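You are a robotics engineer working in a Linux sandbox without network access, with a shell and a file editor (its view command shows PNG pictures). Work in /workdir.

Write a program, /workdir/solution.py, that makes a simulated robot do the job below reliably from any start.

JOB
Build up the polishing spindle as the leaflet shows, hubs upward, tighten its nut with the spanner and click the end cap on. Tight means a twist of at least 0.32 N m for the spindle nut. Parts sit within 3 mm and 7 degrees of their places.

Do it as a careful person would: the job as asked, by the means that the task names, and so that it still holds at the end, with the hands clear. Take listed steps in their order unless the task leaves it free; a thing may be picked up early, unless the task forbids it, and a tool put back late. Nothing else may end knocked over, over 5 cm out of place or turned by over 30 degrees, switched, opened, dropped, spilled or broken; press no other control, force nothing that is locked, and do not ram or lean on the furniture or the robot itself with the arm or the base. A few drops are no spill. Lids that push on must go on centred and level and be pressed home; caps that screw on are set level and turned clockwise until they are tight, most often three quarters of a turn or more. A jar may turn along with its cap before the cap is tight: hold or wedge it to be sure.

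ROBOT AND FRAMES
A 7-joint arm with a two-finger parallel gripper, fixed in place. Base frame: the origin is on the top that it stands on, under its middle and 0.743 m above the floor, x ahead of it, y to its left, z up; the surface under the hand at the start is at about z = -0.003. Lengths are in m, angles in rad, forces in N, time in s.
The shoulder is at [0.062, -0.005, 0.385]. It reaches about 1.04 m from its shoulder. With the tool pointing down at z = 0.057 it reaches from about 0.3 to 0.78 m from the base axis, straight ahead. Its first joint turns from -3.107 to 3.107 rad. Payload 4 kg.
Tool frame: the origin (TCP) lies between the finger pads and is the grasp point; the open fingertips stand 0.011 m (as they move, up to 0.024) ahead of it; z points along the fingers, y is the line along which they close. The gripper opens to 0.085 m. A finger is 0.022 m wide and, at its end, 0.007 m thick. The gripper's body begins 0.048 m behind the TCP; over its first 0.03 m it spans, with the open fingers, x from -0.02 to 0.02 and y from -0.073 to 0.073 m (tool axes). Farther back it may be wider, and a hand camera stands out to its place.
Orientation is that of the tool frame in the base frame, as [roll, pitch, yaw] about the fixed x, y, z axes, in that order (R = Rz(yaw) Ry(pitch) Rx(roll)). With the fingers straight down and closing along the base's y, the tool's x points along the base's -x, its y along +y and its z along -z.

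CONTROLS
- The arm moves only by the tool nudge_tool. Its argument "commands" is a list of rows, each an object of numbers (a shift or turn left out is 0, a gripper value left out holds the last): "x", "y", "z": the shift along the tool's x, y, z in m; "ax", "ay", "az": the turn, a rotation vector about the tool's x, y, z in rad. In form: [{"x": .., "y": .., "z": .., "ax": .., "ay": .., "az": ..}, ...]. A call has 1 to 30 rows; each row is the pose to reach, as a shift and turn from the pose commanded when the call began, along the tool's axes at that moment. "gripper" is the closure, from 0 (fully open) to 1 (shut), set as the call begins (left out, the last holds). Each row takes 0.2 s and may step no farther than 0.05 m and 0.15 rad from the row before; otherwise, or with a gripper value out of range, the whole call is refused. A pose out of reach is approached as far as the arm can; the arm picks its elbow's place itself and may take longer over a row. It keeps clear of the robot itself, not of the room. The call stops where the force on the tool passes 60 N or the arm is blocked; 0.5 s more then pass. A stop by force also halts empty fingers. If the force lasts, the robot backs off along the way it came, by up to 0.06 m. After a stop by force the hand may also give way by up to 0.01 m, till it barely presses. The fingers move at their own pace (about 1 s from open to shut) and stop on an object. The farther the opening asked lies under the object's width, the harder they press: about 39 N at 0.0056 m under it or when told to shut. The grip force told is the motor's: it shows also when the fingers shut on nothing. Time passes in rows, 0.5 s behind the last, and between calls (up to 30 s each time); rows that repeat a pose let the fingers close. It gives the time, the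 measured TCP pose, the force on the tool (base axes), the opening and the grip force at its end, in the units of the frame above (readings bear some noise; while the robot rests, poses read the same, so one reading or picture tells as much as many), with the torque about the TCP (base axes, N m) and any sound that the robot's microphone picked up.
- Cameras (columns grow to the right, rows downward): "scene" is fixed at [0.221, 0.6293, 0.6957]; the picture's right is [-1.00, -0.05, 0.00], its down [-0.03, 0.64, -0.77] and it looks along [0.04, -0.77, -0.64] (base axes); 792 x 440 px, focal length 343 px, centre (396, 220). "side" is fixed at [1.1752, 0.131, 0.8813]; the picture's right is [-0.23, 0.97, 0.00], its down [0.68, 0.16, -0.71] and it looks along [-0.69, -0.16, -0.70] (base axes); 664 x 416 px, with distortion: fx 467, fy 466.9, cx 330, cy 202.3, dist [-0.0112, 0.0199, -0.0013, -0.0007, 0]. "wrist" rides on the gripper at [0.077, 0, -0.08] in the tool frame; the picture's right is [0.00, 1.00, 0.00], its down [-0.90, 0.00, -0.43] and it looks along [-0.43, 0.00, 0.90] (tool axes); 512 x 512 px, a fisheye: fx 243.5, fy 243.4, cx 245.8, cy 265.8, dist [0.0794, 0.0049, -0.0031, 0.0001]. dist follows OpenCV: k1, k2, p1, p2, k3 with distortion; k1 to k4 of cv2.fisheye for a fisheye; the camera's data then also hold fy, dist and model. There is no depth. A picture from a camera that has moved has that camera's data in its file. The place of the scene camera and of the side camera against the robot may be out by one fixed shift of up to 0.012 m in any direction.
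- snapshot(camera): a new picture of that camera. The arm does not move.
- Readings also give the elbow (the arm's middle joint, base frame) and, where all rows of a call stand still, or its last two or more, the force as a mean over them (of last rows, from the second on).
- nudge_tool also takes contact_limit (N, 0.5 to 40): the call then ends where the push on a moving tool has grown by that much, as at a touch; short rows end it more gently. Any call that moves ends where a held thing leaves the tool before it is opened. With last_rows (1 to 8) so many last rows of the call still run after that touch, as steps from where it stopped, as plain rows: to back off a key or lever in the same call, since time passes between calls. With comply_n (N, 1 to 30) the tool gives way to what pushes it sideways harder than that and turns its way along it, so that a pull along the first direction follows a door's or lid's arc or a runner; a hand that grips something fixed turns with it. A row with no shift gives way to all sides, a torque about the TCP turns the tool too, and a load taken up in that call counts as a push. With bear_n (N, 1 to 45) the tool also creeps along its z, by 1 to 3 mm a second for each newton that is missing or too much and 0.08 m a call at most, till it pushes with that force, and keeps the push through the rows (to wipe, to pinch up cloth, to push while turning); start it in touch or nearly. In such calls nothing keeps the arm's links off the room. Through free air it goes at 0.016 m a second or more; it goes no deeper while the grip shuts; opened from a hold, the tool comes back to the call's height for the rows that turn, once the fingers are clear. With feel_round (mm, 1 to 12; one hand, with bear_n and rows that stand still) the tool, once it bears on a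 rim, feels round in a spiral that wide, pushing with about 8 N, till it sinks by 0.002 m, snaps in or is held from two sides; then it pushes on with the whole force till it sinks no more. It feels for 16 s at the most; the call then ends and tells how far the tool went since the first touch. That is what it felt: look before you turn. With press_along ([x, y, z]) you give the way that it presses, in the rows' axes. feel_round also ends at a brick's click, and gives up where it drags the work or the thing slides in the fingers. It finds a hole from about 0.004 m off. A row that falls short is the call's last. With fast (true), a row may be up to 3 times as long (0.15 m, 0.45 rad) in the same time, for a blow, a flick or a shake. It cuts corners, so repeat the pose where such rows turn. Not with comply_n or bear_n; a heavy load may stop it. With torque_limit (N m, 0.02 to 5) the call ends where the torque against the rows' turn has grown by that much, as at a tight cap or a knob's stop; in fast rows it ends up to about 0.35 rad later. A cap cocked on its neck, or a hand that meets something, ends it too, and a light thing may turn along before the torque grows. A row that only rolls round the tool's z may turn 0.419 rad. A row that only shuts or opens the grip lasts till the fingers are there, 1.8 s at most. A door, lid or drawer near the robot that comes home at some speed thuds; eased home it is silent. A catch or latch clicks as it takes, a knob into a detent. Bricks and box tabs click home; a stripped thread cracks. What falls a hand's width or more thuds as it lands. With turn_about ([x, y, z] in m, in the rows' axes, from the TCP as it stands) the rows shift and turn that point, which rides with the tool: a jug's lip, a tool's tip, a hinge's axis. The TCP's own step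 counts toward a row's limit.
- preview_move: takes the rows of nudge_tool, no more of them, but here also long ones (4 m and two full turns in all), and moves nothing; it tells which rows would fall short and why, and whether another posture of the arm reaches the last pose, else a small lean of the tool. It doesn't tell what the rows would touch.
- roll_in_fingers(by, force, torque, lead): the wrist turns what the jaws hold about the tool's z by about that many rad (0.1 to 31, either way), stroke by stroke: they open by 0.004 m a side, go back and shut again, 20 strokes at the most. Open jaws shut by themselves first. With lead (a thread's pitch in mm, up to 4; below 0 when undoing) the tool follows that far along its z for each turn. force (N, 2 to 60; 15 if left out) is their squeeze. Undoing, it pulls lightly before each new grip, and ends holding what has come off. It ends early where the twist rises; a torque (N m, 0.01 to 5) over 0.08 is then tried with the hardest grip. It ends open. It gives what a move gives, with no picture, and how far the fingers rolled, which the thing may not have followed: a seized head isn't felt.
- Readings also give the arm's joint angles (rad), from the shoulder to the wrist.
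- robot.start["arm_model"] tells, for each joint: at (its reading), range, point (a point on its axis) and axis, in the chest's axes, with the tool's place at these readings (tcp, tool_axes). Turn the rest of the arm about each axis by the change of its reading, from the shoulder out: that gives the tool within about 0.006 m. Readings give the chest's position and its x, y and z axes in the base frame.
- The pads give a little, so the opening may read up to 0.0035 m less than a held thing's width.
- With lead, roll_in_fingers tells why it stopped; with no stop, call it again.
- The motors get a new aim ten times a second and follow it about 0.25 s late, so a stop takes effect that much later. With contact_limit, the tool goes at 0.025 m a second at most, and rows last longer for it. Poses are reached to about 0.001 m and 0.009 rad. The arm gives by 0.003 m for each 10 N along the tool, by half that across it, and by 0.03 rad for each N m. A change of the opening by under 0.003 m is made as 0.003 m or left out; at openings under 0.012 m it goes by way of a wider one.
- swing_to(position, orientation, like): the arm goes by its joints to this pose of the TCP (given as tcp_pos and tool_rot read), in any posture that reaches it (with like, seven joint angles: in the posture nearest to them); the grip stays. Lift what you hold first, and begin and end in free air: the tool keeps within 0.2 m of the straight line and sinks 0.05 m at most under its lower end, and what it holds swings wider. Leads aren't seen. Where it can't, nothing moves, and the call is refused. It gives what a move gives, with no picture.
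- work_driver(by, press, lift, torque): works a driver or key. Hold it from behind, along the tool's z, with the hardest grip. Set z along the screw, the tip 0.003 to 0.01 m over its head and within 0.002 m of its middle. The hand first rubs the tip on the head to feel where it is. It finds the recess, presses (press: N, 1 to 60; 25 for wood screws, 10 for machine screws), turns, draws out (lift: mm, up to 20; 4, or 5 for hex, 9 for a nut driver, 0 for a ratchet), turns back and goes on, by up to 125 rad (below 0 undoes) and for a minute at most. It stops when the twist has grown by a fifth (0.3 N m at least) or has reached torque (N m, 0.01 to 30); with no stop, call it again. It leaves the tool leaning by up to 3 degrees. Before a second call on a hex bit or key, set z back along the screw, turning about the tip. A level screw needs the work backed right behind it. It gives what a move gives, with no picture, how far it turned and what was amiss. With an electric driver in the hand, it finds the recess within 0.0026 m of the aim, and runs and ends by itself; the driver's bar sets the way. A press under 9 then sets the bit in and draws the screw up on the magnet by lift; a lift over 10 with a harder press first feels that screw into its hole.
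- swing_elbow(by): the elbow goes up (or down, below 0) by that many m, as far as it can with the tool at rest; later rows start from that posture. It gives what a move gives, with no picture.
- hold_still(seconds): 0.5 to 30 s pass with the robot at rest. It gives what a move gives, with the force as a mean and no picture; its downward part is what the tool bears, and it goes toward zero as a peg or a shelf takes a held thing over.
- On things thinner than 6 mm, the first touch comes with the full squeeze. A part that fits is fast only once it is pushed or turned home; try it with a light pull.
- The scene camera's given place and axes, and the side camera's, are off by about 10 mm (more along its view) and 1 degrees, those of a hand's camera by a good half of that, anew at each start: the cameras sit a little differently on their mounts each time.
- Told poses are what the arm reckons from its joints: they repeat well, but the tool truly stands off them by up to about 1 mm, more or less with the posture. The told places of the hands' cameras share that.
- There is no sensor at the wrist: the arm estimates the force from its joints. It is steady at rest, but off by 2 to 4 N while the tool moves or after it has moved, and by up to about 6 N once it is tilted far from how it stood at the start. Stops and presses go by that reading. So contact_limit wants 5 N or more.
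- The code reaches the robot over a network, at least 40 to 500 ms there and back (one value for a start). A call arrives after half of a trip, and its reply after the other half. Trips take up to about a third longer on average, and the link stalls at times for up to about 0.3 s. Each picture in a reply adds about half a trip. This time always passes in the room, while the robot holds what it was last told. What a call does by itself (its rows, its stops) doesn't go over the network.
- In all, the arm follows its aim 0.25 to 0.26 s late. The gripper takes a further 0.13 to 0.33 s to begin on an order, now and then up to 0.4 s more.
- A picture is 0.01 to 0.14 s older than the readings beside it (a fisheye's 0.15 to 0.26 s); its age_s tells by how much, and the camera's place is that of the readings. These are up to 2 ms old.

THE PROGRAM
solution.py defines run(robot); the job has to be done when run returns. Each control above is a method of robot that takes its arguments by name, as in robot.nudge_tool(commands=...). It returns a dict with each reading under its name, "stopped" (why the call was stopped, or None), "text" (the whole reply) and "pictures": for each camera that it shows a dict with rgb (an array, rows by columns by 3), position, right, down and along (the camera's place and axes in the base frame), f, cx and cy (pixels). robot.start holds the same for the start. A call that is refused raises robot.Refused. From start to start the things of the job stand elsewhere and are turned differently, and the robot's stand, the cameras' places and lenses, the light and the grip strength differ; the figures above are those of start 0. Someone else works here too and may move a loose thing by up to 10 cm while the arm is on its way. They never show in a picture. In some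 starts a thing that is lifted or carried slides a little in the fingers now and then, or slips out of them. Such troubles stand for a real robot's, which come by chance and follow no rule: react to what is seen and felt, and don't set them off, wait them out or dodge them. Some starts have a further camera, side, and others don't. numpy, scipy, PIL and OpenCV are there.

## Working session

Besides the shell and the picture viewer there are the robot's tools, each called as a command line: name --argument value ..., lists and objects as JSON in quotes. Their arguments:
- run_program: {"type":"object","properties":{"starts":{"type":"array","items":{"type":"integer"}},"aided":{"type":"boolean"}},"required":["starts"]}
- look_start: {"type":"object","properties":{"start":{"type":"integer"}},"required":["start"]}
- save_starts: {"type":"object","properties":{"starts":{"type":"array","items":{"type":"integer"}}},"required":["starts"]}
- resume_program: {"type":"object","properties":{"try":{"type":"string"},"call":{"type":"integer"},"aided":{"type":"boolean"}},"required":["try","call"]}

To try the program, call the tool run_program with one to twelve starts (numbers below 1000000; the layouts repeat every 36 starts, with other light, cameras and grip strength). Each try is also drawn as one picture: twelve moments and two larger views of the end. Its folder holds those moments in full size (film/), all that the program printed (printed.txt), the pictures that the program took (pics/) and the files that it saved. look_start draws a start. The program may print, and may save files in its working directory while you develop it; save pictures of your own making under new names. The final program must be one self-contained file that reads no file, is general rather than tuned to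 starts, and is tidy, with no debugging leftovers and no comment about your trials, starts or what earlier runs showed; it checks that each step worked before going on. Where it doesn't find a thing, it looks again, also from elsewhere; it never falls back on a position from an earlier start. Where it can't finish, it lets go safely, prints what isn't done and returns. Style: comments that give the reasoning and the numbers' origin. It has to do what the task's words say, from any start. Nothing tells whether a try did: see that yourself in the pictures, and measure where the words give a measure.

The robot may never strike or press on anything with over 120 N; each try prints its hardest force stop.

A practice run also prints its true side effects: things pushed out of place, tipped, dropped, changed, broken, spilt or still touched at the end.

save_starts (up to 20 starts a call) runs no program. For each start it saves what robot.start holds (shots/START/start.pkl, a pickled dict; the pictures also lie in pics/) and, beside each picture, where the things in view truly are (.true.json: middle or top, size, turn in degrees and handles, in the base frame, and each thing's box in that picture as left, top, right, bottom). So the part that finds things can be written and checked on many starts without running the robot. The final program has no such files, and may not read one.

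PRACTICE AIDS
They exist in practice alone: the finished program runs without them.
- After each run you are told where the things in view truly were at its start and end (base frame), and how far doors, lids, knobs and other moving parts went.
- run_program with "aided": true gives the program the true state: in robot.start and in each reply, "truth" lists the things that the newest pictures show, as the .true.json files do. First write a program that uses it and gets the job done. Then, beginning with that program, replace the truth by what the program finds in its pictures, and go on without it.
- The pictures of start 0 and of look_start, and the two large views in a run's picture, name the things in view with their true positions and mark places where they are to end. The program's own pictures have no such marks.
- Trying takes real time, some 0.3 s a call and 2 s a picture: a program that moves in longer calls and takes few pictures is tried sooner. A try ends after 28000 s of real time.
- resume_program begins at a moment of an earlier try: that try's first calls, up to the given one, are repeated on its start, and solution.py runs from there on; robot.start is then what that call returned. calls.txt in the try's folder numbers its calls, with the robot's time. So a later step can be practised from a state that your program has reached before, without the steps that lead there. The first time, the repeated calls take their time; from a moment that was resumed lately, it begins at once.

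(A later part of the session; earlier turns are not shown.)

```bash
cd /workdir; cat src/00_head* src/05_things* src/10_kin* src/12_hand*
```

```text
"""Build up the polishing spindle, tighten its nut with the spanner, click the cap on."""
from collections import namedtuple

import cv2
import numpy as np
from scipy import ndimage
from scipy.optimize import least_squares
from scipy.spatial.transform import Rotation

UP = np.array([0.0, 0.0, 1.0])
OPEN = 0.0855      # the jaws' opening at a closure of 0


class Trouble(Exception):
    """A step did not work out."""


class Slipped(Trouble):
    """What the hand held has left it."""


# ---------------------------------------------------------------- geometry

def turn(vector):
    """Rotation matrix (or a stack of them) of a rotation vector."""
    return Rotation.from_rotvec(vector).as_matrix()


def turned(matrices, vectors):
    """Each vector turned by its own matrix."""
    return np.einsum("nij,nj->ni", matrices, vectors)


def turn_vector(matrix):
    return Rotation.from_matrix(matrix).as_rotvec()


def about(axis, angle):
    """Rotation about coordinate axis 0, 1 or 2; angle may be an array."""
    return turn(np.multiply.outer(angle, np.eye(3)[axis]))


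def level(angle):
    """Level unit vector(s) with this bearing."""
    angle = np.asarray(angle, float)
    return np.stack([np.cos(angle), np.sin(angle), 0 * angle], -1)


def bearing(vector):
    return np.arctan2(vector[..., 1], vector[..., 0])


def length(vector):
    return np.linalg.norm(vector, axis=-1)


def apart(a, b):
    """Distance as seen from above."""
    return length(np.asarray(a)[..., :2] - np.asarray(b)[..., :2])


def wrap(angle, period=2 * np.pi):
    return (angle + period / 2) % period - period / 2


def at_height(point, z):
    return np.array([point[0], point[1], z])


def hand_axes(heading, lean):
    """Tool axes with level jaws. The camera is on the side of the heading; with lean > 0 the
    fingers point that way too, which brings the camera on top."""
    return about(2, heading) @ about(1, -np.asarray(lean, float)) @ np.diag([1.0, -1.0, -1.0])


# ---------------------------------------------------------------- the things
# Sizes and colours of the kit, as measured in calibrated pictures of the wrist camera.

# radius, height: the top face, whose side is where the part is gripped (a wheel's hub).
# rim, rim_height: the widest portion. tint: the top's colour against the bench, see View.
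Kind = namedtuple("Kind", "name radius height rim rim_height tint")
COLLAR = Kind("shaft collar", 0.019, 0.012, 0.019, 0.012, (-0.9, -0.16, -0.23))
FLANGE = Kind("flange", 0.026, 0.009, 0.026, 0.009, (0.58, -0.15, -0.2))
SPACER = Kind("spacer", 0.012, 0.018, 0.012, 0.018, (0.2, 0.05, 0.85))
WASHER = Kind("thrust washer", 0.015, 0.008, 0.015, 0.008, (0.0, 0.1, 0.78))
FELT = Kind("felt wheel", 0.02, 0.028, 0.048, 0.016, (0.43, 0.07, 0.13))
BRUSH = Kind("brush wheel", 0.02, 0.028, 0.05, 0.016, (-0.09, 0.83, -0.14))
MOP = Kind("mop wheel", 0.02, 0.028, 0.05, 0.016, (-0.04, -0.49, -0.7))
NUT = Kind("spindle nut", 0.0095, 0.010, 0.011, 0.010, (0.3, -0.13, -0.17))
CAP = Kind("end cap", 0.011, 0.019, 0.011, 0.019, (0.0, 0.68, 0.38))
KINDS = [COLLAR, FLANGE, SPACER, WASHER, FELT, BRUSH, MOP, NUT, CAP]
WHEELS = [FELT, BRUSH, MOP]
BORE = 0.0064
SURE = 0.45        # sightings that score less may be look-alikes

# Steps 2 to 14 of the leaflet; 15 is the nut and 16 the cap.
STACK = [COLLAR, FLANGE, FELT, FLANGE, SPACER, FLANGE, BRUSH, FLANGE, SPACER,
         FLANGE, MOP, FLANGE, WASHER]

# The spindle, with heights over the bench.
PLATE_HALF, PLATE_TOP, PLATE_TINT = 0.055, 0.010, (-0.05, -0.25, -0.19)
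BOLT_CIRCLE, BOLT_RADIUS, BOLT_TOP = 0.0594, 0.0052, 0.014
SEAT_RADIUS, SEAT = 0.014, 0.030
THREAD_TOP, NUT_TOP, CAP_FOOT, TIP = 0.233, 0.234, 0.2395, 0.248
PITCH = 1.75       # mm, the coarse pitch of M12, whose nut is 19 mm across the flats

# The spanner, about the middle of its handle, with x toward the ring and z up.
Spanner = namedtuple("Spanner", "middle way score")      # as it lies; way is the bearing of its ring
SPANNER_HEIGHT = 0.0145            # of that middle over the bench, when it lies on its rest
BAR, BAR_WIDTH, BAR_END = 0.045, 0.012, 0.03      # the rest's two crossbars lie at x = +-BAR
RING, RING_TOP, RING_RADIUS, RING_WALL = 0.1025, 0.0055, 0.012, 0.0027
HANDLE = ([-0.055, 0, 0.06, 0.075], [0.0104, 0.009, 0.008, 0.0084])     # x, and half the width
BALANCE = -0.008                   # x of its centre of weight
SLOT, SLOT_ANGLE = np.array([-0.1012, -0.004, 0]), np.radians(16)      # a nut's place in the open end
SLOT_HALF, JAW_HALF = 0.0099, 0.0042                                    # half the slot's width and depth
JAW_TIP = np.array([0.012, -SLOT_HALF, 0])                              # the right jaw's, from that place

# The leaflet is a board that leans back from its lower edge.
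BOARD_HALF, BOARD_TOP, BOARD_LEAN = 0.21, 0.265, 0.55


class Part:
    """A loose part. place is the middle of its underside, score how sure the sighting is,
    and grain the size of a pixel in it."""

    def __init__(self, kind, place, angle=0.0, score=1.0, grain=0.0):
        self.kind, self.place, self.angle = kind, np.array(place, float), angle
        self.score, self.grain = score, grain


# ---------------------------------------------------------------- the arm

class Kinematics:
    """The arm as robot.start describes it. All methods take stacks of postures or poses."""

    def __init__(self, start):
        model = start["arm_model"]
        chest, axes = np.array(start["chest position"]), np.array(start["chest axes"])
        self.at, self.range = np.array(model["at"]), np.array(model["range"])
        self.points = np.array(model["point"]) @ axes + chest
        self.axes = np.array(model["axis"]) @ axes
        self.axes /= length(self.axes)[:, None]
        self.tcp = np.array(model["tcp"]) @ axes + chest
        self.tool = turn(turn_vector((np.array(model["tool_axes"]) @ axes).T))
        self.shoulder = at_height(self.points[0], self.points[1, 2])
        self.upper = length(self.points[3] - self.points[1])
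        self.fore = length(self.points[5] - self.points[3])
        self.hand = length(self.tcp - self.points[5])

    def forward(self, q):
        """TCP, tool axes, and a point and an axis for each joint."""
        R, shift = np.tile(np.eye(3), (len(q), 1, 1)), np.zeros((len(q), 3))
        points, axes = [], []
        for point, axis, change in zip(self.points, self.axes, (q - self.at).T):
            points.append(R @ point + shift)
            axes.append(R @ axis)
            R = R @ turn(np.outer(change, axis))
            shift = points[-1] - R @ point
        return R @ self.tcp + shift, R @ self.tool, np.stack(points, 1), np.stack(axes, 1)

    def follow(self, q, p, R):
        """The postures nearest to q that reach the poses, and which of them are usable."""
        q = q.copy()
        for _ in range(10):
            tcp, tool, points, axes = self.forward(q)
            error = np.hstack([p - tcp, 0.3 * turn_vector(R @ tool.transpose(0, 2, 1))])
            if np.abs(error).max() < 1e-4:
                break
            Jt = np.dstack([np.cross(axes, tcp[:, None] - points), 0.3 * axes])
            damped = Jt.transpose(0, 2, 1) @ Jt + 1e-4 * np.eye(6)
            step = (Jt @ np.linalg.solve(damped, error[..., None]))[..., 0]
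            q += step / np.maximum(1, np.abs(step).max(1) / 0.4)[:, None]
        # The margin to the joint ends leaves room for corrections made on the spot.
        inside = (q > self.range[:, 0] + 0.07) & (q < self.range[:, 1] - 0.07)
        return q, (length(error) < 1e-3) & inside.all(1)

    def postures(self, p, R, wrist, swivel):
        """Elbow-up postures for the poses. wrist (+1 or -1) is the sign of the wrist's bend, and
        swivel the upper arm's twist, which brings the elbow out to one side."""
        reach = p - self.hand * R[:, :, 2] - self.shoulder
        a, b = self.upper, self.fore
        q = np.zeros((len(p), 7))
        q[:, 2] = swivel
        q[:, 3] = np.arccos(np.clip((length(reach) ** 2 - a * a - b * b) / (2 * a * b), -1, 0.999))
        bend = about(2, -swivel) @ about(1, q[:, 3])
        bent = a * UP + b * bend @ UP
        q[:, 1] = (np.arccos(np.clip(reach[:, 2] / np.hypot(bent[:, 0], bent[:, 2]), -1, 1))
                   - np.arctan2(bent[:, 0], bent[:, 2]))
        q[:, 0] = wrap(bearing(reach) - bearing(turned(about(1, q[:, 1]), bent)))
        forearm = about(2, q[:, 0]) @ about(1, q[:, 1]) @ bend
        rest = forearm.transpose(0, 2, 1) @ R @ np.diag([-1.0, -1.0, 1.0])
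        q[:, 4] = -np.arctan2(wrist * rest[:, 1, 2], wrist * rest[:, 0, 2])
        q[:, 5] = wrist * np.arccos(np.clip(rest[:, 2, 2], -1, 1))
        q[:, 6] = -np.arctan2(wrist * rest[:, 2, 1], -wrist * rest[:, 2, 0])
        return self.follow(q, p, R)


def fingertip(opening):
    """How far the fingertips stand ahead of the TCP (found by touching a flat top)."""
    return np.interp(opening, [0, 0.017, 0.034, 0.051, 0.060, 0.0685, 0.0853],
                     [0.0238, 0.0242, 0.0233, 0.0210, 0.0191, 0.0168, 0.0108])


def box_of_balls(x, y, z, radius):
    """Balls (x, y, z, radius) that fill a box with these spans."""
    def ticks(low, high):
        if high - low <= 2 * radius:
            return [(low + high) / 2]
        return np.linspace(low + radius, high - radius, int(np.ceil((high - low) / (2 * radius))))
    return np.array([(a, b, c, radius) for a in ticks(*x) for b in ticks(*y) for c in ticks(*z)])


def hand_balls(opening):
    """The hand's outline in tool axes."""
    y, tip = opening / 2, fingertip(opening)
    finger = np.vstack([
        box_of_balls((-0.011, 0.011), (y, y + 0.008), (tip - 0.03, tip), 0.004),
        box_of_balls((-0.008, 0.008), (y + 0.004, y + 0.014), (tip - 0.04, tip - 0.006), 0.005),
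        box_of_balls((-0.018, 0.018), (y, y + 0.03), (tip - 0.06, tip - 0.038), 0.011),
        box_of_balls((-0.02, 0.02), (0, 0.063 + y / 4), (-0.09, -0.04), 0.013)])
    return np.vstack([
        finger, finger * [1, -1, 1, 1],
        box_of_balls((-0.056, -0.032), (-0.02, 0.02), (-0.113, -0.075), 0.007),   # rear box
        box_of_balls((0.035, 0.078), (-0.047, 0.047), (-0.162, -0.133), 0.015),   # wrist module
        [(0.083, 0, -0.092, 0.018), (0.055, 0, -0.105, 0.013)],                   # camera, bracket
        [(0, 0, z, 0.043) for z in np.arange(-0.125, -0.3, -0.03)]])


class Arm:
    """The robot's controls, with poses in the base frame."""

    def __init__(self, robot):
        self.robot = robot
        self.kin = Kinematics(robot.start)
        self.reply = robot.start
        self.snapped = False       # whether a catch has been heard to take
        self.aim, self.aim_axes = self.place, self.axes

    @property
    def place(self):
        return np.array(self.reply["tcp_pos"])

    @property
    def axes(self):
        return Rotation.from_euler("xyz", self.reply["tool_rot"]).as_matrix()

    @property
    def joints(self):
        return np.array(self.reply["joint angles"])

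    @property
    def opening(self):
        return self.reply["opening"]

    @property
    def force(self):
        return np.array(self.reply.get("mean force", self.reply["wrist_force"]))

    def call(self, control, **arguments):
        """A control after which the tool's aim is simply where it stands."""
        self.reply = getattr(self.robot, control)(**arguments)
        self.aim, self.aim_axes = self.place, self.axes
        self.snapped |= "heard: snap" in self.reply["text"]
        if "left the tool" in (self.reply["stopped"] or ""):
            raise Slipped("it slipped out of the fingers")
        return self.reply

    def through(self, poses, **options):
        """Run one row for each pose; tells whether it got to the end."""
        for first in range(0, len(poses), 30):
            batch = poses[first:first + 30]
            rows = [dict(zip(("x", "y", "z", "ax", "ay", "az"),
                             np.r_[(p - self.aim) @ self.aim_axes, turn_vector(self.aim_axes.T @ R)].tolist()))
                    for p, R in batch]
            reply = self.call("nudge_tool", commands=rows, **options)
            if reply["stopped"] or "out of reach" in reply["text"]:
                return False
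            if "comply_n" not in options and "bear_n" not in options:
                self.aim, self.aim_axes = batch[-1]
        return True

    def line(self, place, axes=None, step=0.02, rest=0, **options):
        """Go straight to a pose, and stand there for rest rows."""
        way = np.asarray(place, float) - self.aim
        swing = turn_vector(self.aim_axes.T @ (self.aim_axes if axes is None else axes))
        count = int(max(length(way) / step, length(swing) / 0.1)) + 1
        shares = np.minimum(np.arange(1, count + 1 + rest) / count, 1)
        return self.through([(self.aim + s * way, self.aim_axes @ turn(s * swing)) for s in shares], **options)

    def shift(self, way, **options):
        return self.line(self.aim + way, **options)

    def jaws(self, opening):
        self.line(self.aim, gripper=float(np.clip(1 - opening / OPEN, 0, 1)))

    def rest(self):
        self.call("hold_still", seconds=0.5)

    def swing_toward(self, q):
        """Swing as much of the straight way through joint space as swing_to takes; gives that share."""
        start = self.joints
        span = np.abs(q - start).max()
        for share in [1] + [share for share in (0.7, 0.5, 0.35, 0.2) if share * span > 0.2]:
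            way = np.linspace(start, start + share * (q - start), 9)
            tcp, tool, _, _ = self.kin.forward(way)
            # It keeps the tool near the straight line, and would take a way of its own otherwise.
            if length(tcp - np.linspace(tcp[0], tcp[-1], 9)).max() < 0.15:
                try:
                    self.call("swing_to", position=tcp[-1].tolist(), like=way[-1].tolist(),
                              orientation=Rotation.from_matrix(tool[-1]).as_euler("xyz").tolist())
                    return share
                except self.robot.Refused:
                    continue
        # Close to the stand it refuses all swings, but takes rows.
        share = 0.4 / max(span, 0.4)
        return share * self.through(list(zip(*self.kin.forward(np.linspace(start, start + share * (q - start), 16))[:2])))

    def swing(self, q):
        for _ in range(15):
            share = self.swing_toward(q)
            if self.reply["stopped"] or not share:
                break
            if share == 1:
                return
        raise Trouble("the arm did not get there")
```

```bash
cd /workdir; cat src/60_parts*
```

```text
# ---------------------------------------------------------------- handling the parts

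HEADINGS = np.radians(np.arange(0, 360, 10))
# A part is led down the whole shaft, which clears the camera from a lean of 0.87 on.
# Beyond 1.05 the back of the hand would meet the bench.
THREADING_LEANS = (0.92, 1.0)
ANY_LEANS = (-0.25, 0.0, 0.3, 0.6, 0.85, 1.0)
ROOMY = 0.004       # the least room for the hand that covers the errors of sight and arm

# offset is the middle of the part's underside, in tool axes.
Held = namedtuple("Held", "kind offset lean")


def pad_point(lean, width):
    """Where, in tool axes, the underside of a gripped part has its middle: level with the pads'
    lowest corner, and centred in the width that they have 5 mm above it."""
    t, h = np.maximum(np.abs(lean), 1e-6), 0.005
    front = np.minimum(h / np.tan(t), 0.022 * np.cos(t) - (h - 0.022 * np.sin(t)) * np.tan(t))
    ahead = (front - h * np.tan(t)) / 2
    return np.stack([np.where(lean < 0, -1, 1) * (ahead * np.cos(t) - 0.011), 0 * t,
                     fingertip(width) + ahead * np.sin(t)], -1)


class Fitter:
    """Takes parts from the bench to the spindle."""

    def __init__(self, arm, room, eyes):
        self.arm, self.room, self.eyes = arm, room, eyes
        self.held = None

    def back_off(self, distance=0.06):
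        self.arm.shift(-distance * self.arm.aim_axes[:, 2])

    def point_at(self, spot, shaft=True):
        """Bring the shut fingertips straight down to 25 mm over a spot."""
        arm, room = self.arm, self.room
        R = hand_axes(HEADINGS, 0 * HEADINGS)
        p = np.tile(spot + fingertip(0) * UP, (len(R), 1))
        arm.jaws(0)
        plan = travel(arm, room, room.plans(arm.joints, [(p + 0.025 * UP, R), (p, R)], hand_balls(0), room.solids(shaft=shaft)))
        arm.line(p[0] + 0.025 * UP, R[plan.index])

    def feel_bench(self):
        """Sight gives the bench's height to 3 mm, a light touch to 0.5 mm."""
        arm, room = self.arm, self.room
        self.point_at(room.random.choice(room.free_spots(room.spindle)[:5]))
        missed = arm.shift(-0.035 * UP, step=0.002, contact_limit=6)
        z = arm.place[2] - fingertip(0)
        self.back_off()
        if missed or abs(z - room.z) > 0.006:
            self.eyes.note(self.eyes.picture())
            raise Trouble("the fingers did not meet the bench where it was seen")
        room.z = z

    # -------- picking up

    def grips(self, part, leans):
        """Plans for gripping a part, and the places, axes, leans and ways out that they index."""
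        kind = part.kind
        headings = part.angle + np.pi / 2 + np.arange(6) * np.pi / 3 if kind is NUT else HEADINGS
        headings, leans = (a.ravel() for a in np.meshgrid(headings, leans))
        R = hand_axes(headings, leans)
        floor = part.place + (kind.rim_height if kind in WHEELS else 0) * UP
        p = floor - turned(R, pad_point(leans, 2 * kind.radius))
        out = 0.03 * (UP - R[:, :, 2])
        plans = self.room.plans(self.arm.joints, [(p + share * out, R) for share in (1, 0.3, 0.02)],
                                hand_balls(2 * kind.radius + 0.011), self.room.solids(part))
        return plans, list(zip(p, R, leans, out))

    def pick(self, part, leans):
        arm, room, eyes, kind = self.arm, self.room, self.eyes, part.kind
        width = 2 * kind.radius
        plans, choices = self.grips(part, leans)
        arm.jaws(width + 0.011)
        p, R, lean, out = choices[travel(arm, room, plans).index]

        # It may have been moved meanwhile, or have been mistaken from afar.
        view = eyes.picture()
        eyes.note(view)
        there = [other for other in room.parts if other.kind is kind and apart(other.place, part.place) < kind.radius]
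        match, _ = match_part(view, kind, part.place + kind.height * UP, 0.006)
        if not there or quality(match) < 0.4:
            room.parts = [other for other in room.parts if other is not part]
            raise Trouble(f"the {kind.name} is not where it was seen")
        place = there[0].place = at_height(view.on_level(match.pixel, room.z + kind.height), room.z)
        p = p + place - at_height(p + R @ pad_point(lean, width), room.z)
        if room.hand_gap(p[None] + 0.001 * UP, R[None], hand_balls(arm.opening), room.solids(there[0]))[0] < 0:
            raise Trouble(f"something lies in the way to the {kind.name}")

        # The fingertips find the floor by touch and close 1 mm above it; they advance as they close.
        arm.line(p + 0.3 * out, R)
        if arm.line(p + 0.012 * UP, step=0.005, contact_limit=8):
            arm.line(p - 0.008 * UP, step=0.0025, contact_limit=6)
        rise = arm.place[2] - p[2] + (fingertip(width) - fingertip(arm.opening)) * np.cos(lean)
        if -0.004 < rise < 0.016:       # after a fall, it may lie with one edge on something
            arm.line(p + (rise + 0.001) * UP, R)
            arm.jaws(width - 0.01)
        if not -0.0045 < arm.opening - width < 0.002:
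            arm.jaws(width + 0.011)
            arm.line(p + out, R)
            room.parts.remove(there[0])
            eyes.note(eyes.picture())
            raise Trouble(f"the fingers did not get hold of the {kind.name}")
        room.parts.remove(there[0])
        self.held = Held(kind, (place + max(rise, 0) * UP - arm.place) @ R * [1, 0, 1], lean)
        arm.through([(arm.aim + 0.012 * UP, R), (arm.aim + out / 2, R), (p + out, R)])

    def candidates(self, kind):
        """The parts of a kind that lie on the bench, looking for them if need be."""
        room = self.room

        def known(least):
            return [part for part in room.parts if part.kind is kind and part.score > least]

        if not known(SURE):
            for _ in self.eyes.sweep([part.place for part in room.parts if part.score <= SURE]):
                if known(SURE):
                    break
        if not known(0):
            raise Trouble(f"no {kind.name} is to be seen")
        return known(SURE) or known(0)

    def take(self, kind, leans):
        """Get a part of this kind into the hand, at one of these leans."""
        # The far ones go first, before the stack has grown into the arm's way.
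        parts = sorted(self.candidates(kind), key=lambda part: -apart(part.place, self.arm.kin.shoulder))
        for part in parts:
            if any(plan.gap > ROOMY for plan in self.grips(part, leans)[0][:5]):
                return self.pick(part, leans)
        # None has room for that grip: carry one to a bare place with any grip.
        part = max(parts, key=lambda part: max([plan.gap for plan in self.grips(part, ANY_LEANS)[0]], default=0))
        self.pick(part, ANY_LEANS)
        return self.pick(self.set_down(), leans)

    # -------- carrying

    def carry(self, above, down_to, shaft):
        """Bring the part's underside to a point, from where there is room to lower it to a height
        and to back off. Then look whether it has slid, and make up for that."""
        arm, room, (kind, offset, lean) = self.arm, self.room, self.held
        R = hand_axes(HEADINGS, lean + 0 * HEADINGS)
        top, low = above - R @ offset, at_height(above, down_to) - R @ offset
        poses = [(p, R) for p in (top, (top + low) / 2, low, low - 0.06 * R[:, :, 2])]
        rim = offset + circle(max(kind.rim - 0.01, 0), 12, 0.01)[0] @ R[0]
        plans = room.plans(arm.joints, poses, hand_balls(2 * kind.radius + 0.012), room.solids(shaft=shaft))
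        index = travel(arm, room, plans, np.column_stack([rim, np.full(12, 0.01)])).index
        arm.line(top[index], R[index])

        view = self.eyes.picture()
        expected = arm.place + arm.axes @ offset + kind.height * UP
        match, _ = match_part(view, kind, expected, 0.008)
        if quality(match) > 0.45 and lean > 0.5:      # with less lean the pads hide too much of it
            slide = (view.on_level(match.pixel, expected[2]) - expected) @ R[index] * [1, 0, 1]
            self.held = self.held._replace(offset=offset + slide)

    @property
    def underside(self):
        return self.arm.place + self.arm.axes @ self.held.offset

    def lead(self, point, R, **options):
        """Move the part's underside straight to a point."""
        return self.arm.line(point - R @ self.held.offset, R, **options)

    def let_go(self):
        self.arm.jaws(2 * self.held.kind.radius + 0.012)
        self.held = None
        self.back_off()

    def set_down(self):
        """Put the part on a bare place of the bench."""
        room = self.room
        spot = room.free_spots(self.arm.place)[0]
        self.carry(spot + 0.04 * UP, room.z, True)
        self.lead(spot - 0.005 * UP, self.arm.aim_axes, step=0.003, contact_limit=7)
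        room.parts.append(Part(self.held.kind, spot, bearing(self.arm.axes[:, 1]), SURE + 0.01, 0.003))
        self.let_go()
        return room.parts[-1]

    def lower_onto_spindle(self, seat):
        """Lead the part down over the tip until it stops; seat is the height where it should."""
        arm, room = self.arm, self.room
        tip = room.spindle + TIP * UP
        self.carry(tip + 0.02 * UP, seat, False)
        R = arm.aim_axes
        # If it stands on the tip or on the shaft's shoulder, try again a little to each side.
        for miss in np.vstack([np.zeros(3), circle(0.0015, 6)[0], circle(0.003, 10)[0]]):
            self.lead(tip + miss + 0.005 * UP, R, rest=1)
            self.lead(at_height(tip + miss, seat - 0.006), R, step=0.01, contact_limit=10)
            for _ in range(3):
                if seat + 0.003 < self.underside[2] < tip[2] - 0.005:     # it rubs: give way sideways
                    self.lead(at_height(self.underside, seat - 0.006), R, step=0.01, contact_limit=14, comply_n=4)
            if self.underside[2] < max(seat + 0.004, room.z + THREAD_TOP - 0.006):
                break
            self.lead(at_height(self.underside, tip[2] + 0.005), R, step=0.006)
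        else:
            raise Trouble(f"the {self.held.kind.name} does not go over the spindle's tip")
        # The shaft has pushed the part toward where its axis truly is.
        room.spindle = room.spindle + 0.3 * at_height(self.underside - room.spindle, 0)

    # -------- the leaflet's steps

    def height_on_spindle(self, kind):
        """How far above its seat the top part is seen, if it is of this kind."""
        eyes, room = self.eyes, self.room
        height = eyes.top_of_stack(eyes.picture(), kind)
        for change in (0.5, -1.5):
            if height is None or height > 0.004:
                view = eyes.look(at_height(room.spindle, room.stack_top), 0.2, bearing(self.arm.axes[:, 0]) + change, 0.9)
                height = eyes.top_of_stack(view, kind)
        return height

    def stack(self, kind):
        """Put the next part on the spindle."""
        room = self.room
        self.take(kind, THREADING_LEANS)
        try:
            self.lower_onto_spindle(room.stack_top)
            felt_home = abs(self.underside[2] - room.stack_top) < 0.003
        except Slipped:
            if apart(self.underside, room.spindle) > 0.005:
                raise
            felt_home = False       # it may have run down the shaft by itself
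        self.let_go()
        if not felt_home and self.height_on_spindle(kind) is None:
            raise Slipped(f"the {kind.name} is not on the spindle")
        room.stack.append(kind)

    def run_nut_down(self):
        """Set the nut on the thread and roll it down with the fingers, leaving the rest to the spanner."""
        arm, room = self.arm, self.room
        self.take(NUT, [0.0])
        self.lower_onto_spindle(room.z + THREAD_TOP + 0.001)
        self.held = None
        for _ in range(6):      # it takes six turns, and a call does about two
            if arm.call("roll_in_fingers", by=31, lead=PITCH, torque=0.06)["stopped"]:
                break
        arm.jaws(0.04)
        self.back_off()
        height = self.height_on_spindle(NUT)
        if height is None or height > 0.004:
            raise Trouble("the nut has not run down")
        room.stack.append(NUT)

    def set_cap(self):
        arm, room = self.arm, self.room
        self.take(CAP, [0.0])
        arm.snapped = False
        self.lower_onto_spindle(room.z + CAP_FOOT)
        self.let_go()
        room.stack.append(CAP)

    def press_cap(self):
        """Press on the cap's dome with the shut fingertips, harder and harder until it clicks."""
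        arm = self.arm
        self.point_at(self.room.spindle + (CAP_FOOT + CAP.height) * UP, shaft=False)
        arm.shift(-0.035 * UP, step=0.002, contact_limit=8)
        for _ in range(14):
            if not arm.snapped and length(arm.force) < 48:      # push fits take 45 N at most
                arm.shift(-0.003 * UP, step=0.001, rest=2)
        self.back_off()
        if not arm.snapped:
            raise Trouble("no click was heard")
```

```bash
cd /workdir; cat src/70_spanner*
```

```text
# ---------------------------------------------------------------- the spanner

# The rise of the twist that counts as tight. Readings are off by up to 0.6 N m (4 N on a lever
# of 0.1 m, and the torque's own error), which leaves more than the 0.32 N m asked for.
TIGHT = 1.0
# Places of the slot against the nut: clear of the tip, in sight of the nut, just off it, and on it.
CLEAR, BEFORE, OFF, ON = np.array([[-0.05, 0, 0.06], [-0.045, 0, 0.012], [-0.028, 0, 0], [-0.002, 0, 0]])


class Tightener:
    """Works with the spanner's open end, which points the way the camera looks.

    While it is held, pivot (between the pads), slot and axes tell its pose in tool axes;
    side is -1 if it has been turned over."""

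    def __init__(self, arm, room, eyes):
        self.arm, self.room, self.eyes = arm, room, eyes
        self.held = self.tight = False
        self.pivot = self.slot = self.axes = self.side = None
        self.home = None            # as it lay on its rest
        self.rest_place = None      # where the rest stood, if it has been moved
        self.nut_top, self.corner = None, 0.0       # the bearing of a corner is a guess until it is seen

    @property
    def middle(self):
        return self.slot - self.axes @ (SLOT * [1, self.side, 1])

    def slot_axes(self, side):
        return self.axes @ about(2, np.pi + side * SLOT_ANGLE)

    def balls(self):
        x = np.linspace(-0.1, 0.1, 11)
        return np.column_stack([self.middle + np.outer(x, self.axes[:, 0]), np.where(x < -0.07, 0.024, 0.017)])

    def follow_slot(self):
        """Look how the spanner has tipped or slid between the pads. Gives the picture."""
        arm, view = self.arm, self.eyes.picture()
        for reach in (0.015, 0.003):
            fits = []
            for side in (1, -1):
                axes = arm.axes @ self.slot_axes(side)
                way = arm.place + arm.axes @ self.slot - view.place
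                outline = tuple(points @ axes.T for points in head_outline())
                fits += [(view.match(view.place + far * way, outline, reach), far * length(way), side) for far in (1, 0.94, 1.06)]
            match, distance, self.side = max(fits, key=lambda fit: quality(fit[0]))
            if quality(match) < 0.35:
                raise Trouble("the spanner has shifted in the fingers")
            seen = (view.place + view.ray(match.pixel) * distance / match.size - arm.place) @ arm.axes
            old, new = self.slot - self.pivot, seen - self.pivot
            self.slot, self.axes = seen, turn(np.cross(old, new) / (old @ new)) @ self.axes
        return view

    # -------- to and from its rest

    def grips(self, lying):
        """Plans for gripping the spanner, and the places, axes, ways out and points on it that they index."""
        leans, along = (a.ravel() for a in np.meshgrid([0.3, 0.5, 0.7, 0.85], [BALANCE, 0.004, 0.016]))
        R = hand_axes(lying.way + np.pi + 0 * leans, leans)
        grip = lying.middle + np.outer(along, level(lying.way))
        # The fingertips reach 8 mm under the handle's middle, which is still over the rest's spine.
        p = grip - 0.008 * UP - turned(R, pad_point(leans, 0.018))
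        out = 0.02 * UP - 0.03 * R[:, :, 2]
        room = self.room
        plans = room.plans(self.arm.joints, [(p + share * out, R) for share in (1, 0.5, 0)],
                           hand_balls(0.036) + [0, 0, 0, 0.006], room.solids(room.spanner),
                           5 * np.abs(leans - 0.42) + 40 * (along - BALANCE))
        return plans, list(zip(p, R, out, grip))

    def ways_down(self, p, R):
        """Plans and poses from free air to just over a pose at its rest. The open end may lie under
        the stand's plate, so that the way has a level stretch."""
        room = self.room
        shifts = np.vstack([np.zeros(3)] + [circle(radius, 12)[0] for radius in (0.04, 0.08, 0.12, 0.16)])
        poses = [(p + share * shifts + height * UP, np.tile(R, (len(shifts), 1, 1))) for share, height in
                 ((1, 0.16), (1, 0.125), (1, 0.09), (1, 0.055), (1, 0.02), (0.6, 0.02), (0.3, 0.02), (0, 0.02))]
        # The spanner has room where it lay, even if its outline of balls has not.
        lack = max(0.004 - room.hand_gap(*poses[-1], self.balls(), room.solids())[0], 0)
        balls = np.vstack([hand_balls(0.02), self.balls() - [0, 0, 0, lack]])
        cost = 10 * length(shifts) + 20 * np.maximum(0.04 - room.inside_bench(p + shifts), 0)
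        return room.plans(self.arm.joints, poses, balls, room.solids(), cost), poses

    def slide_rest(self, shifts):
        """Slide the rest, with the spanner on it, by one of these shifts. It is held by the end of a crossbar."""
        arm, room, lying = self.arm, self.room, self.room.spanner
        n, sides, bars, leans = (a.ravel() for a in np.meshgrid(range(len(shifts)), [1, -1], [BAR, -BAR], [0.7, 0.9]))
        headings, shifts = lying.way + sides * np.pi / 2, np.array(shifts)[n]
        R = hand_axes(headings, leans)
        p = (at_height(lying.middle, room.z + 0.002) + np.outer(bars, level(lying.way))
             - (BAR_END - 0.002) * level(headings) - turned(R, pad_point(leans, BAR_WIDTH)))
        out = 0.03 * (UP - R[:, :, 2])
        poses = [(place, R) for place in (p + out, p, p + shifts / 2, p + shifts, p + shifts + out)]
        arm.jaws(0.036)
        index = travel(arm, room, room.plans(arm.joints, poses, hand_balls(0.036), room.solids(lying), 5 * length(shifts))).index
        p, R, out, shift = p[index], R[index], out[index], shifts[index]
        self.check_place(lying)
        arm.line(p + 0.5 * out, R)
        arm.line(p, step=0.003, contact_limit=7)
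        arm.jaws(0)
        gripped = abs(arm.opening - BAR_WIDTH) < 0.004
        if gripped:
            self.rest_place = lying.middle if self.rest_place is None else self.rest_place
            arm.shift(shift + 0.002 * UP, step=0.005, contact_limit=15)
            room.spanner = lying._replace(middle=lying.middle + at_height(arm.place - p, 0))
            self.home = None
        arm.jaws(0.036)
        arm.shift(out)
        if not gripped:
            raise Trouble("the fingers did not get hold of the spanner's rest")

    def bring_into_reach(self):
        """Slide the rest over bare bench to where the spanner is easy to grip."""
        room, lying = self.room, self.room.spanner
        footprint = box_of_balls((-0.125, 0.125), (-0.035, 0.035), (0, 0), 0.018)
        R = np.tile(about(2, lying.way), (8, 1, 1))

        def suits(shift):
            way = lying.middle + np.linspace(0, shift, 8)
            clear = room.hand_gap(way, R, footprint, room.solids(lying))
            if clear.min() < min(clear[0], 0.005) or room.inside_bench(way[-1]) < 0.07:
                return False
            return any(plan.cost < 4 for plan in self.grips(lying._replace(middle=way[-1]))[0])

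        shifts = [shift for radius in (0.08, 0.14, 0.2, 0.26) for shift in circle(radius, 12)[0] if suits(shift)]
        if not shifts:
            raise Trouble("the spanner cannot be brought into reach")
        self.slide_rest(shifts)

    def return_rest(self):
        """Slide the rest back to where it stood, if it had to be moved."""
        for _ in range(0 if self.rest_place is None else 3):
            self.eyes.find_spanner()
            shift = at_height(self.rest_place - self.room.spanner.middle, 0)
            if length(shift) < 0.02:
                return
            self.slide_rest([shift * (1 - 0.008 / length(shift))])      # a little short: room is scarce there

    def check_place(self, lying):
        if quality(self.eyes.picture().match(lying.middle, handle_outline(lying.way), 0.004)) < 0.4:
            raise Trouble("the spanner is not where it was seen")

    def take(self):
        arm, room = self.arm, self.room
        self.eyes.find_spanner()
        if not self.grips(room.spanner)[0]:
            self.bring_into_reach()
            self.eyes.find_spanner()
        lying = room.spanner
        plans, choices = self.grips(lying)
        arm.jaws(0.036)
        p, R, out, grip = choices[travel(arm, room, plans).index]
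        self.check_place(lying)

        arm.line(p + 0.018 * UP, R)
        for depth in (0, 0.008):        # off its rest, it lies lower
            arm.line(p - depth * UP, R, step=0.003, contact_limit=8)
            arm.jaws(0)
            if 0.014 < arm.opening < 0.022:
                break
            arm.jaws(0.036)
        else:
            arm.line(p + out, R)
            raise Trouble("the fingers did not get hold of the spanner")
        self.held, self.home, room.spanner = True, self.home or lying, None
        self.side, self.axes, self.pivot = 1, R.T @ about(2, lying.way), (grip - p) @ R
        self.slot = (lying.middle - p) @ R + self.axes @ SLOT
        plans, poses = self.ways_down(p, R)
        if not plans:
            raise Trouble("there is no room to lift the spanner")
        for places, _ in (poses[-1], poses[4], poses[0]):
            arm.line(places[plans[0].index], R, step=0.012)

    def put_back(self):
        arm, room, home = self.arm, self.room, self.home
        R = about(2, home.way) @ self.axes.T
        for give in (0, 0.01, 0.02):      # its rest bears it as well a little toward the ring
            p = home.middle + give * level(home.way) - R @ self.middle
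            plans, poses = self.ways_down(p, R)
            if plans:
                break
        index = travel(arm, room, plans, self.balls()).index
        arm.line(poses[4][0][index], R, step=0.012)
        arm.line(poses[-1][0][index], step=0.005, contact_limit=12)
        arm.line(p - 0.004 * UP, R, step=0.003, contact_limit=7)
        arm.jaws(0.036)
        self.held, room.spanner = False, home
        arm.shift(0.02 * UP)
        arm.shift(-0.04 * R[:, 2])

    # -------- at the nut

    def at_nut(self, direction, offset, skew=0.0):
        """The tool's pose with the slot opening in a direction, at an offset (in its own axes) from
        the nut, and then turned by skew about the tip of its right jaw."""
        axes = self.slot_axes(self.side)
        R = about(2, direction + skew) @ axes.T
        # The jaws pass 2 mm over the washer.
        tip = self.nut_top - 0.0035 * UP + about(2, direction) @ (offset + JAW_TIP)
        return tip - R @ (self.slot + axes @ JAW_TIP), R

    def face_nut(self):
        """Bring the slot before one of the nut's corners and look at both. Gives the angle that
        the arm has room to pull through."""
        arm, room = self.arm, self.room
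        for _ in range(3):
            self.nut_top = room.spindle + NUT_TOP * UP
            corners, pulls = (a.ravel() for a in np.meshgrid(self.corner + np.arange(6) * np.pi / 3, [0.7, 0.45, 0.25]))
            poses = [self.at_nut(corners, CLEAR)]
            poses += [self.at_nut(corners + angle, ON) for angle in (0.5, 0, -0.6 * pulls, -pulls - 0.15)]
            plans = room.plans(arm.joints, poses, hand_balls(arm.opening), room.solids(), -4 * pulls)
            index = travel(arm, room, plans, self.balls()).index
            self.follow_slot()
            arm.line(*self.at_nut(corners[index], BEFORE), step=0.01)
            view = self.follow_slot()
            match, flat = match_seated_nut(view, self.nut_top)
            self.nut_top = view.on_level(match.pixel, self.nut_top[2])
            self.corner = corners[index] + wrap(flat + np.pi / 6 - corners[index], np.pi / 3)
            if abs(self.corner - corners[index]) < 0.15:
                break
        return pulls[index]

    def engage(self):
        """The slot has less play than the arm has error. So it comes in askew, lays the leading
        jaw's tip against its flat and swings straight, which takes the other jaw past its corner."""
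        mouth = -0.015      # the tip is then 2.5 mm past the nut's corner
        self.arm.line(*self.at_nut(self.corner, OFF, 0.35), step=0.008)
        way = [([x, -0.003, 0], 0.35) for x in np.linspace(OFF[0], mouth, 6)]
        way += [([mouth, y, 0], 0.35) for y in np.linspace(-0.002, 0.002, 5)]
        way += [([mouth, 0.002, 0], skew) for skew in np.linspace(0.35, 0, 10)]
        way += [([mouth + 0.002, 0.001, 0], 0)] * 2
        # A wiggle lets it slide home though the nut's angle is known only to 3 degrees.
        way += [([x, 0, 0], 0.06 * np.sin(n)) for n, x in enumerate(np.linspace(mouth + 0.002, ON[0], 20))]
        return self.arm.through([self.at_nut(self.corner, *step) for step in way], contact_limit=14)

    def twist(self):
        """What the tool feels, as a torque about the spindle."""
        return np.cross(self.arm.place - self.nut_top, self.arm.force)[2] + self.arm.reply["ft_torque"][2]

    def stroke(self):
        """Put the open end on the nut, pull clockwise until it is tight, and come off again."""
        arm, pull = self.arm, self.face_nut()
        going, twists = self.engage(), [self.twist()]
        while going and not self.tight and 0.02 * len(twists) < pull:
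            self.corner -= 0.02
            going = arm.line(*self.at_nut(self.corner, ON), rest=2)
            self.tight = self.twist() - np.median(twists) > TIGHT
            twists.append(self.twist())
        if len(twists) > 2:     # eased back first, to free the jaws
            self.corner += 0.05
            arm.line(*self.at_nut(self.corner, ON), rest=1)
        for offset in (OFF, CLEAR):
            arm.line(*self.at_nut(self.corner, offset), step=0.005)

    def tighten(self):
        self.take()
        for _ in range(8):
            if not self.tight:
                self.stroke()
        self.follow_slot()
        self.put_back()
        if not self.tight:
            raise Trouble("the spanner met no resistance")
```

```bash
cd /workdir; cat src/80_job* dev/hook.py
```

```text
# ---------------------------------------------------------------- the job

class Job:
    def __init__(self, robot):
        self.arm = Arm(robot)
        self.room = Room(self.arm.kin)
        self.eyes = Eyes(self.arm, self.room)
        self.fitter = Fitter(self.arm, self.room, self.eyes)
        self.tightener = Tightener(self.arm, self.room, self.eyes)

    def steps(self):
        """What is to be done, how, and how many tries it gets."""
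        fitter = self.fitter
        return [("look the bench over", self.eyes.survey, 2),
                ("measure the bench", self.measure, 4),
                *((f"put on the {kind.name} (step {n})", lambda kind=kind: fitter.stack(kind), 8)
                  for n, kind in enumerate(STACK, 2)),
                ("run the nut down", fitter.run_nut_down, 6),
                ("tighten the nut and put the spanner back", self.tightener.tighten, 6),
                ("put the spanner's rest back", self.tightener.return_rest, 4),
                ("set the cap on the tip", fitter.set_cap, 6),
                ("click the cap home", fitter.press_cap, 2)]

    def measure(self):
        self.fitter.feel_bench()
        self.eyes.calibrate(z_doubt=1e-5)
        self.eyes.find_spanner()

    def recover(self, trouble):
        """Empty the hand; if something fell, see where it went."""
        if isinstance(trouble, Slipped):
            self.fitter.held, self.tightener.held = None, False
            next(self.eyes.sweep([self.arm.place]), None)
        elif self.fitter.held:
            self.fitter.set_down()
        elif self.tightener.held:
            self.tightener.put_back()

    def persist(self, name, step, tries):
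        """Tells whether the step worked in the end."""
        trouble = None
        for attempt in range(tries + 1):
            self.room.setbacks = attempt
            try:
                if trouble:
                    self.recover(trouble)
                if attempt < tries:
                    step()
                    return True
            except (Trouble, self.arm.robot.Refused) as error:
                print(f"Trying to {name}: {error}.")
                trouble = error
        return False

    def stand_clear(self):
        arm, room = self.arm, self.room
        try:
            if self.fitter.held or self.tightener.held:     # no way to its place: lower it where it is
                arm.line(at_height(arm.aim, room.z), contact_limit=8)
            self.eyes.look(room.bench_middle, 0.55, bearing(arm.axes[:, 0]))
        except Trouble as trouble:
            print(f"The hand stays where it is: {trouble}.")


def run(robot):
    job = Job(robot)
    steps = job.steps()
    while steps and job.persist(*steps[0]):
        steps.pop(0)
    job.stand_clear()
    print("Not done: " + "; ".join(name for name, _, _ in steps) + "." if steps else "The spindle is built up.")


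# ======== development hook
import pickle,sys,time,traceback
np.set_printoptions(suppress=True,precision=4,linewidth=250)
_T=[]; _L=[]; _J=[]
def _f(x,n=1,k=1): return '['+' '.join('%.*f'%(n,v*k) for v in np.ravel(x))+']'
class Proxy:
    def __init__(s,r): s.r=r; s.start=r.start; s.Refused=r.Refused; s.n=0; s.truth=None
    def __getattr__(s,name):
        def f(**k):
            st=[fr.name for fr in traceback.extract_stack()[:-1] if fr.name not in('w','call','through','line','<lambda>','persist','run','_run','<module>','main','_run_code','_run_module_as_main')][-4:]
            r=getattr(s.r,name)(**k); s.n+=1; s.truth=r.get('truth') if name=='snapshot' else s.truth
            _L.append((s.n,name,st,{a:b for a,b in r.items() if a!='pictures'},k))
            if name=='swing_to' and not r['stopped'] and np.abs(np.array(k['like'])-r['joint angles']).max()>.15: _T.append(f"# OTHER POSTURE {_f(k['like'],2)} {r['joint angles']}")
            if name=='snapshot': _T.append(f"{s.n} PIC {'/'.join(st)}")
            elif name!='hold_still':
                ex=[l[:90] for l in r['text'].split('\n') if l.startswith('heard') or 'out of reach' in l or l.startswith('fingers rolled')]
                _T.append(f"{s.n} {r['t']:.0f} {'/'.join(st)} {_f(r['tcp_pos'],1,1e3)} F{_f(r['wrist_force'],0)} o{r['opening']*1e3:.1f} {(r['stopped'] or '')[:45]} {' '.join(ex)}")
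            return r
        return f
def _wrap(cls,name,show):
    g=getattr(cls,name)
    def w(self,*a,**k):
        t=time.time(); r=g(self,*a,**k)
        try: _T.append(f'# {name} '+str(show(self,r,*a)))
        except Exception as e: _T.append(f'# {name} ?? {e!r}')
        return r
    setattr(cls,name,w)
def _tr(o,name,near):
    T=[t for t in (o.arm.robot.truth or []) if t['name']==name]
    return min(T,key=lambda t:length(np.array(t['centre'])-near)) if T else None
def _carry(f,r,*a):
    t=_tr(f,f.held.kind.name,f.underside)
    return f"{f.held.kind.name} off{_f(f.held.offset,1,1e3)}"+(f" err{_f(f.underside-at_height(t['centre'],t['foot_top_z'][0]),1,1e3)} tilt {t['tilt']}" if t else '')
def _sp(s,r,*a):
    t=_tr(s,'spanner',s.arm.place); m=s.arm.place+s.arm.axes@s.middle; ax=s.arm.axes@s.axes
    return f"slot{_f((s.slot-s.pivot)@s.axes,1,1e3)} side {s.side} pitch {np.degrees(np.arcsin(ax[2,0])):.1f} yaw {np.degrees(bearing(-ax[:,0])):.1f} "+(f"true yaw {t['yaw']} tilt {t['tilt']} dc{_f((t['centre']-m)@ax,1,1e3)} ft{_f(t['foot_top_z']-m[2],1,1e3)}" if t else '')
def _cal(e,r,*a):
    pickle.dump((e.mount,e.room),open('room.pkl','wb')) if 0 else pickle.dump(_state(),open('room.pkl','wb'))
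    return f"{_f(e.mount,1,1e3)} sp{_f(e.room.spindle,1,1e3)} parts {len(e.room.parts)} {e.room.spanner}"
def _state():
    j=_J[0]; r=j.room
    return dict(n=j.arm.robot.n,mount=j.eyes.mount.copy(),joints=j.arm.joints,parts=[(p.kind.name,p.place,p.angle,p.score,p.grain) for p in r.parts],stack=[k.name for k in r.stack],spanner=r.spanner and tuple(r.spanner),**{k:getattr(r,k) for k in('z','spindle','plate_angle','board','walls','edges')})
_S=[]
_wrap(Eyes,'calibrate',_cal)
_wrap(Eyes,'top_of_stack',lambda e,r,v,k:(k.name,r))
_wrap(Eyes,'find_spanner',lambda e,r:e.room.spanner)
_wrap(Fitter,'carry',_carry)
_wrap(Fitter,'pick',lambda f,r,p,l:f"{p.kind.name} at{_f(p.place,0,1e3)} off{_f(f.held.offset,1,1e3)} lean {f.held.lean}")
_wrap(Fitter,'lower_onto_spindle',lambda f,r,seat:f"{f.held.kind.name} {_f(f.underside-at_height(f.room.spindle,seat),1,1e3)} sp{_f(f.room.spindle,1,1e3)}")
_wrap(Tightener,'face_nut',lambda s,r:f"{(np.degrees(s.corner)+30)%60:.1f} {(_tr(s,'spindle nut',s.nut_top) or {}).get('yaw',0)%60} {_f((s.nut_top-s.room.spindle)@about(2,s.corner),1,1e3)} pull {r}")
_wrap(Tightener,'follow_slot',_sp)
_wrap(Tightener,'twist',lambda s,r:(round(r,2),s.arm.reply['ft_torque'][2]))
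_wrap(Job,'persist',lambda j,r,name,*a:(_S.append(_state()),name,r,j.arm.robot.n)[1:])
_wrap(Job,'__init__',lambda j,r,*a:_J.append(j))
_print=print
def print(*a): _T.append('## '+' '.join(map(str,a))); _print(_J[0].arm.robot.n,*a)
_run=run
def run(robot):
    try: _run(Proxy(robot))
    finally:
        open('trace.txt','w').write('\n'.join(_T)+'\n'); pickle.dump(dict(log=_L,states=_S,start={k:v for k,v in robot.start.items() if k!='pictures'}),open('log.pkl','wb'))
```

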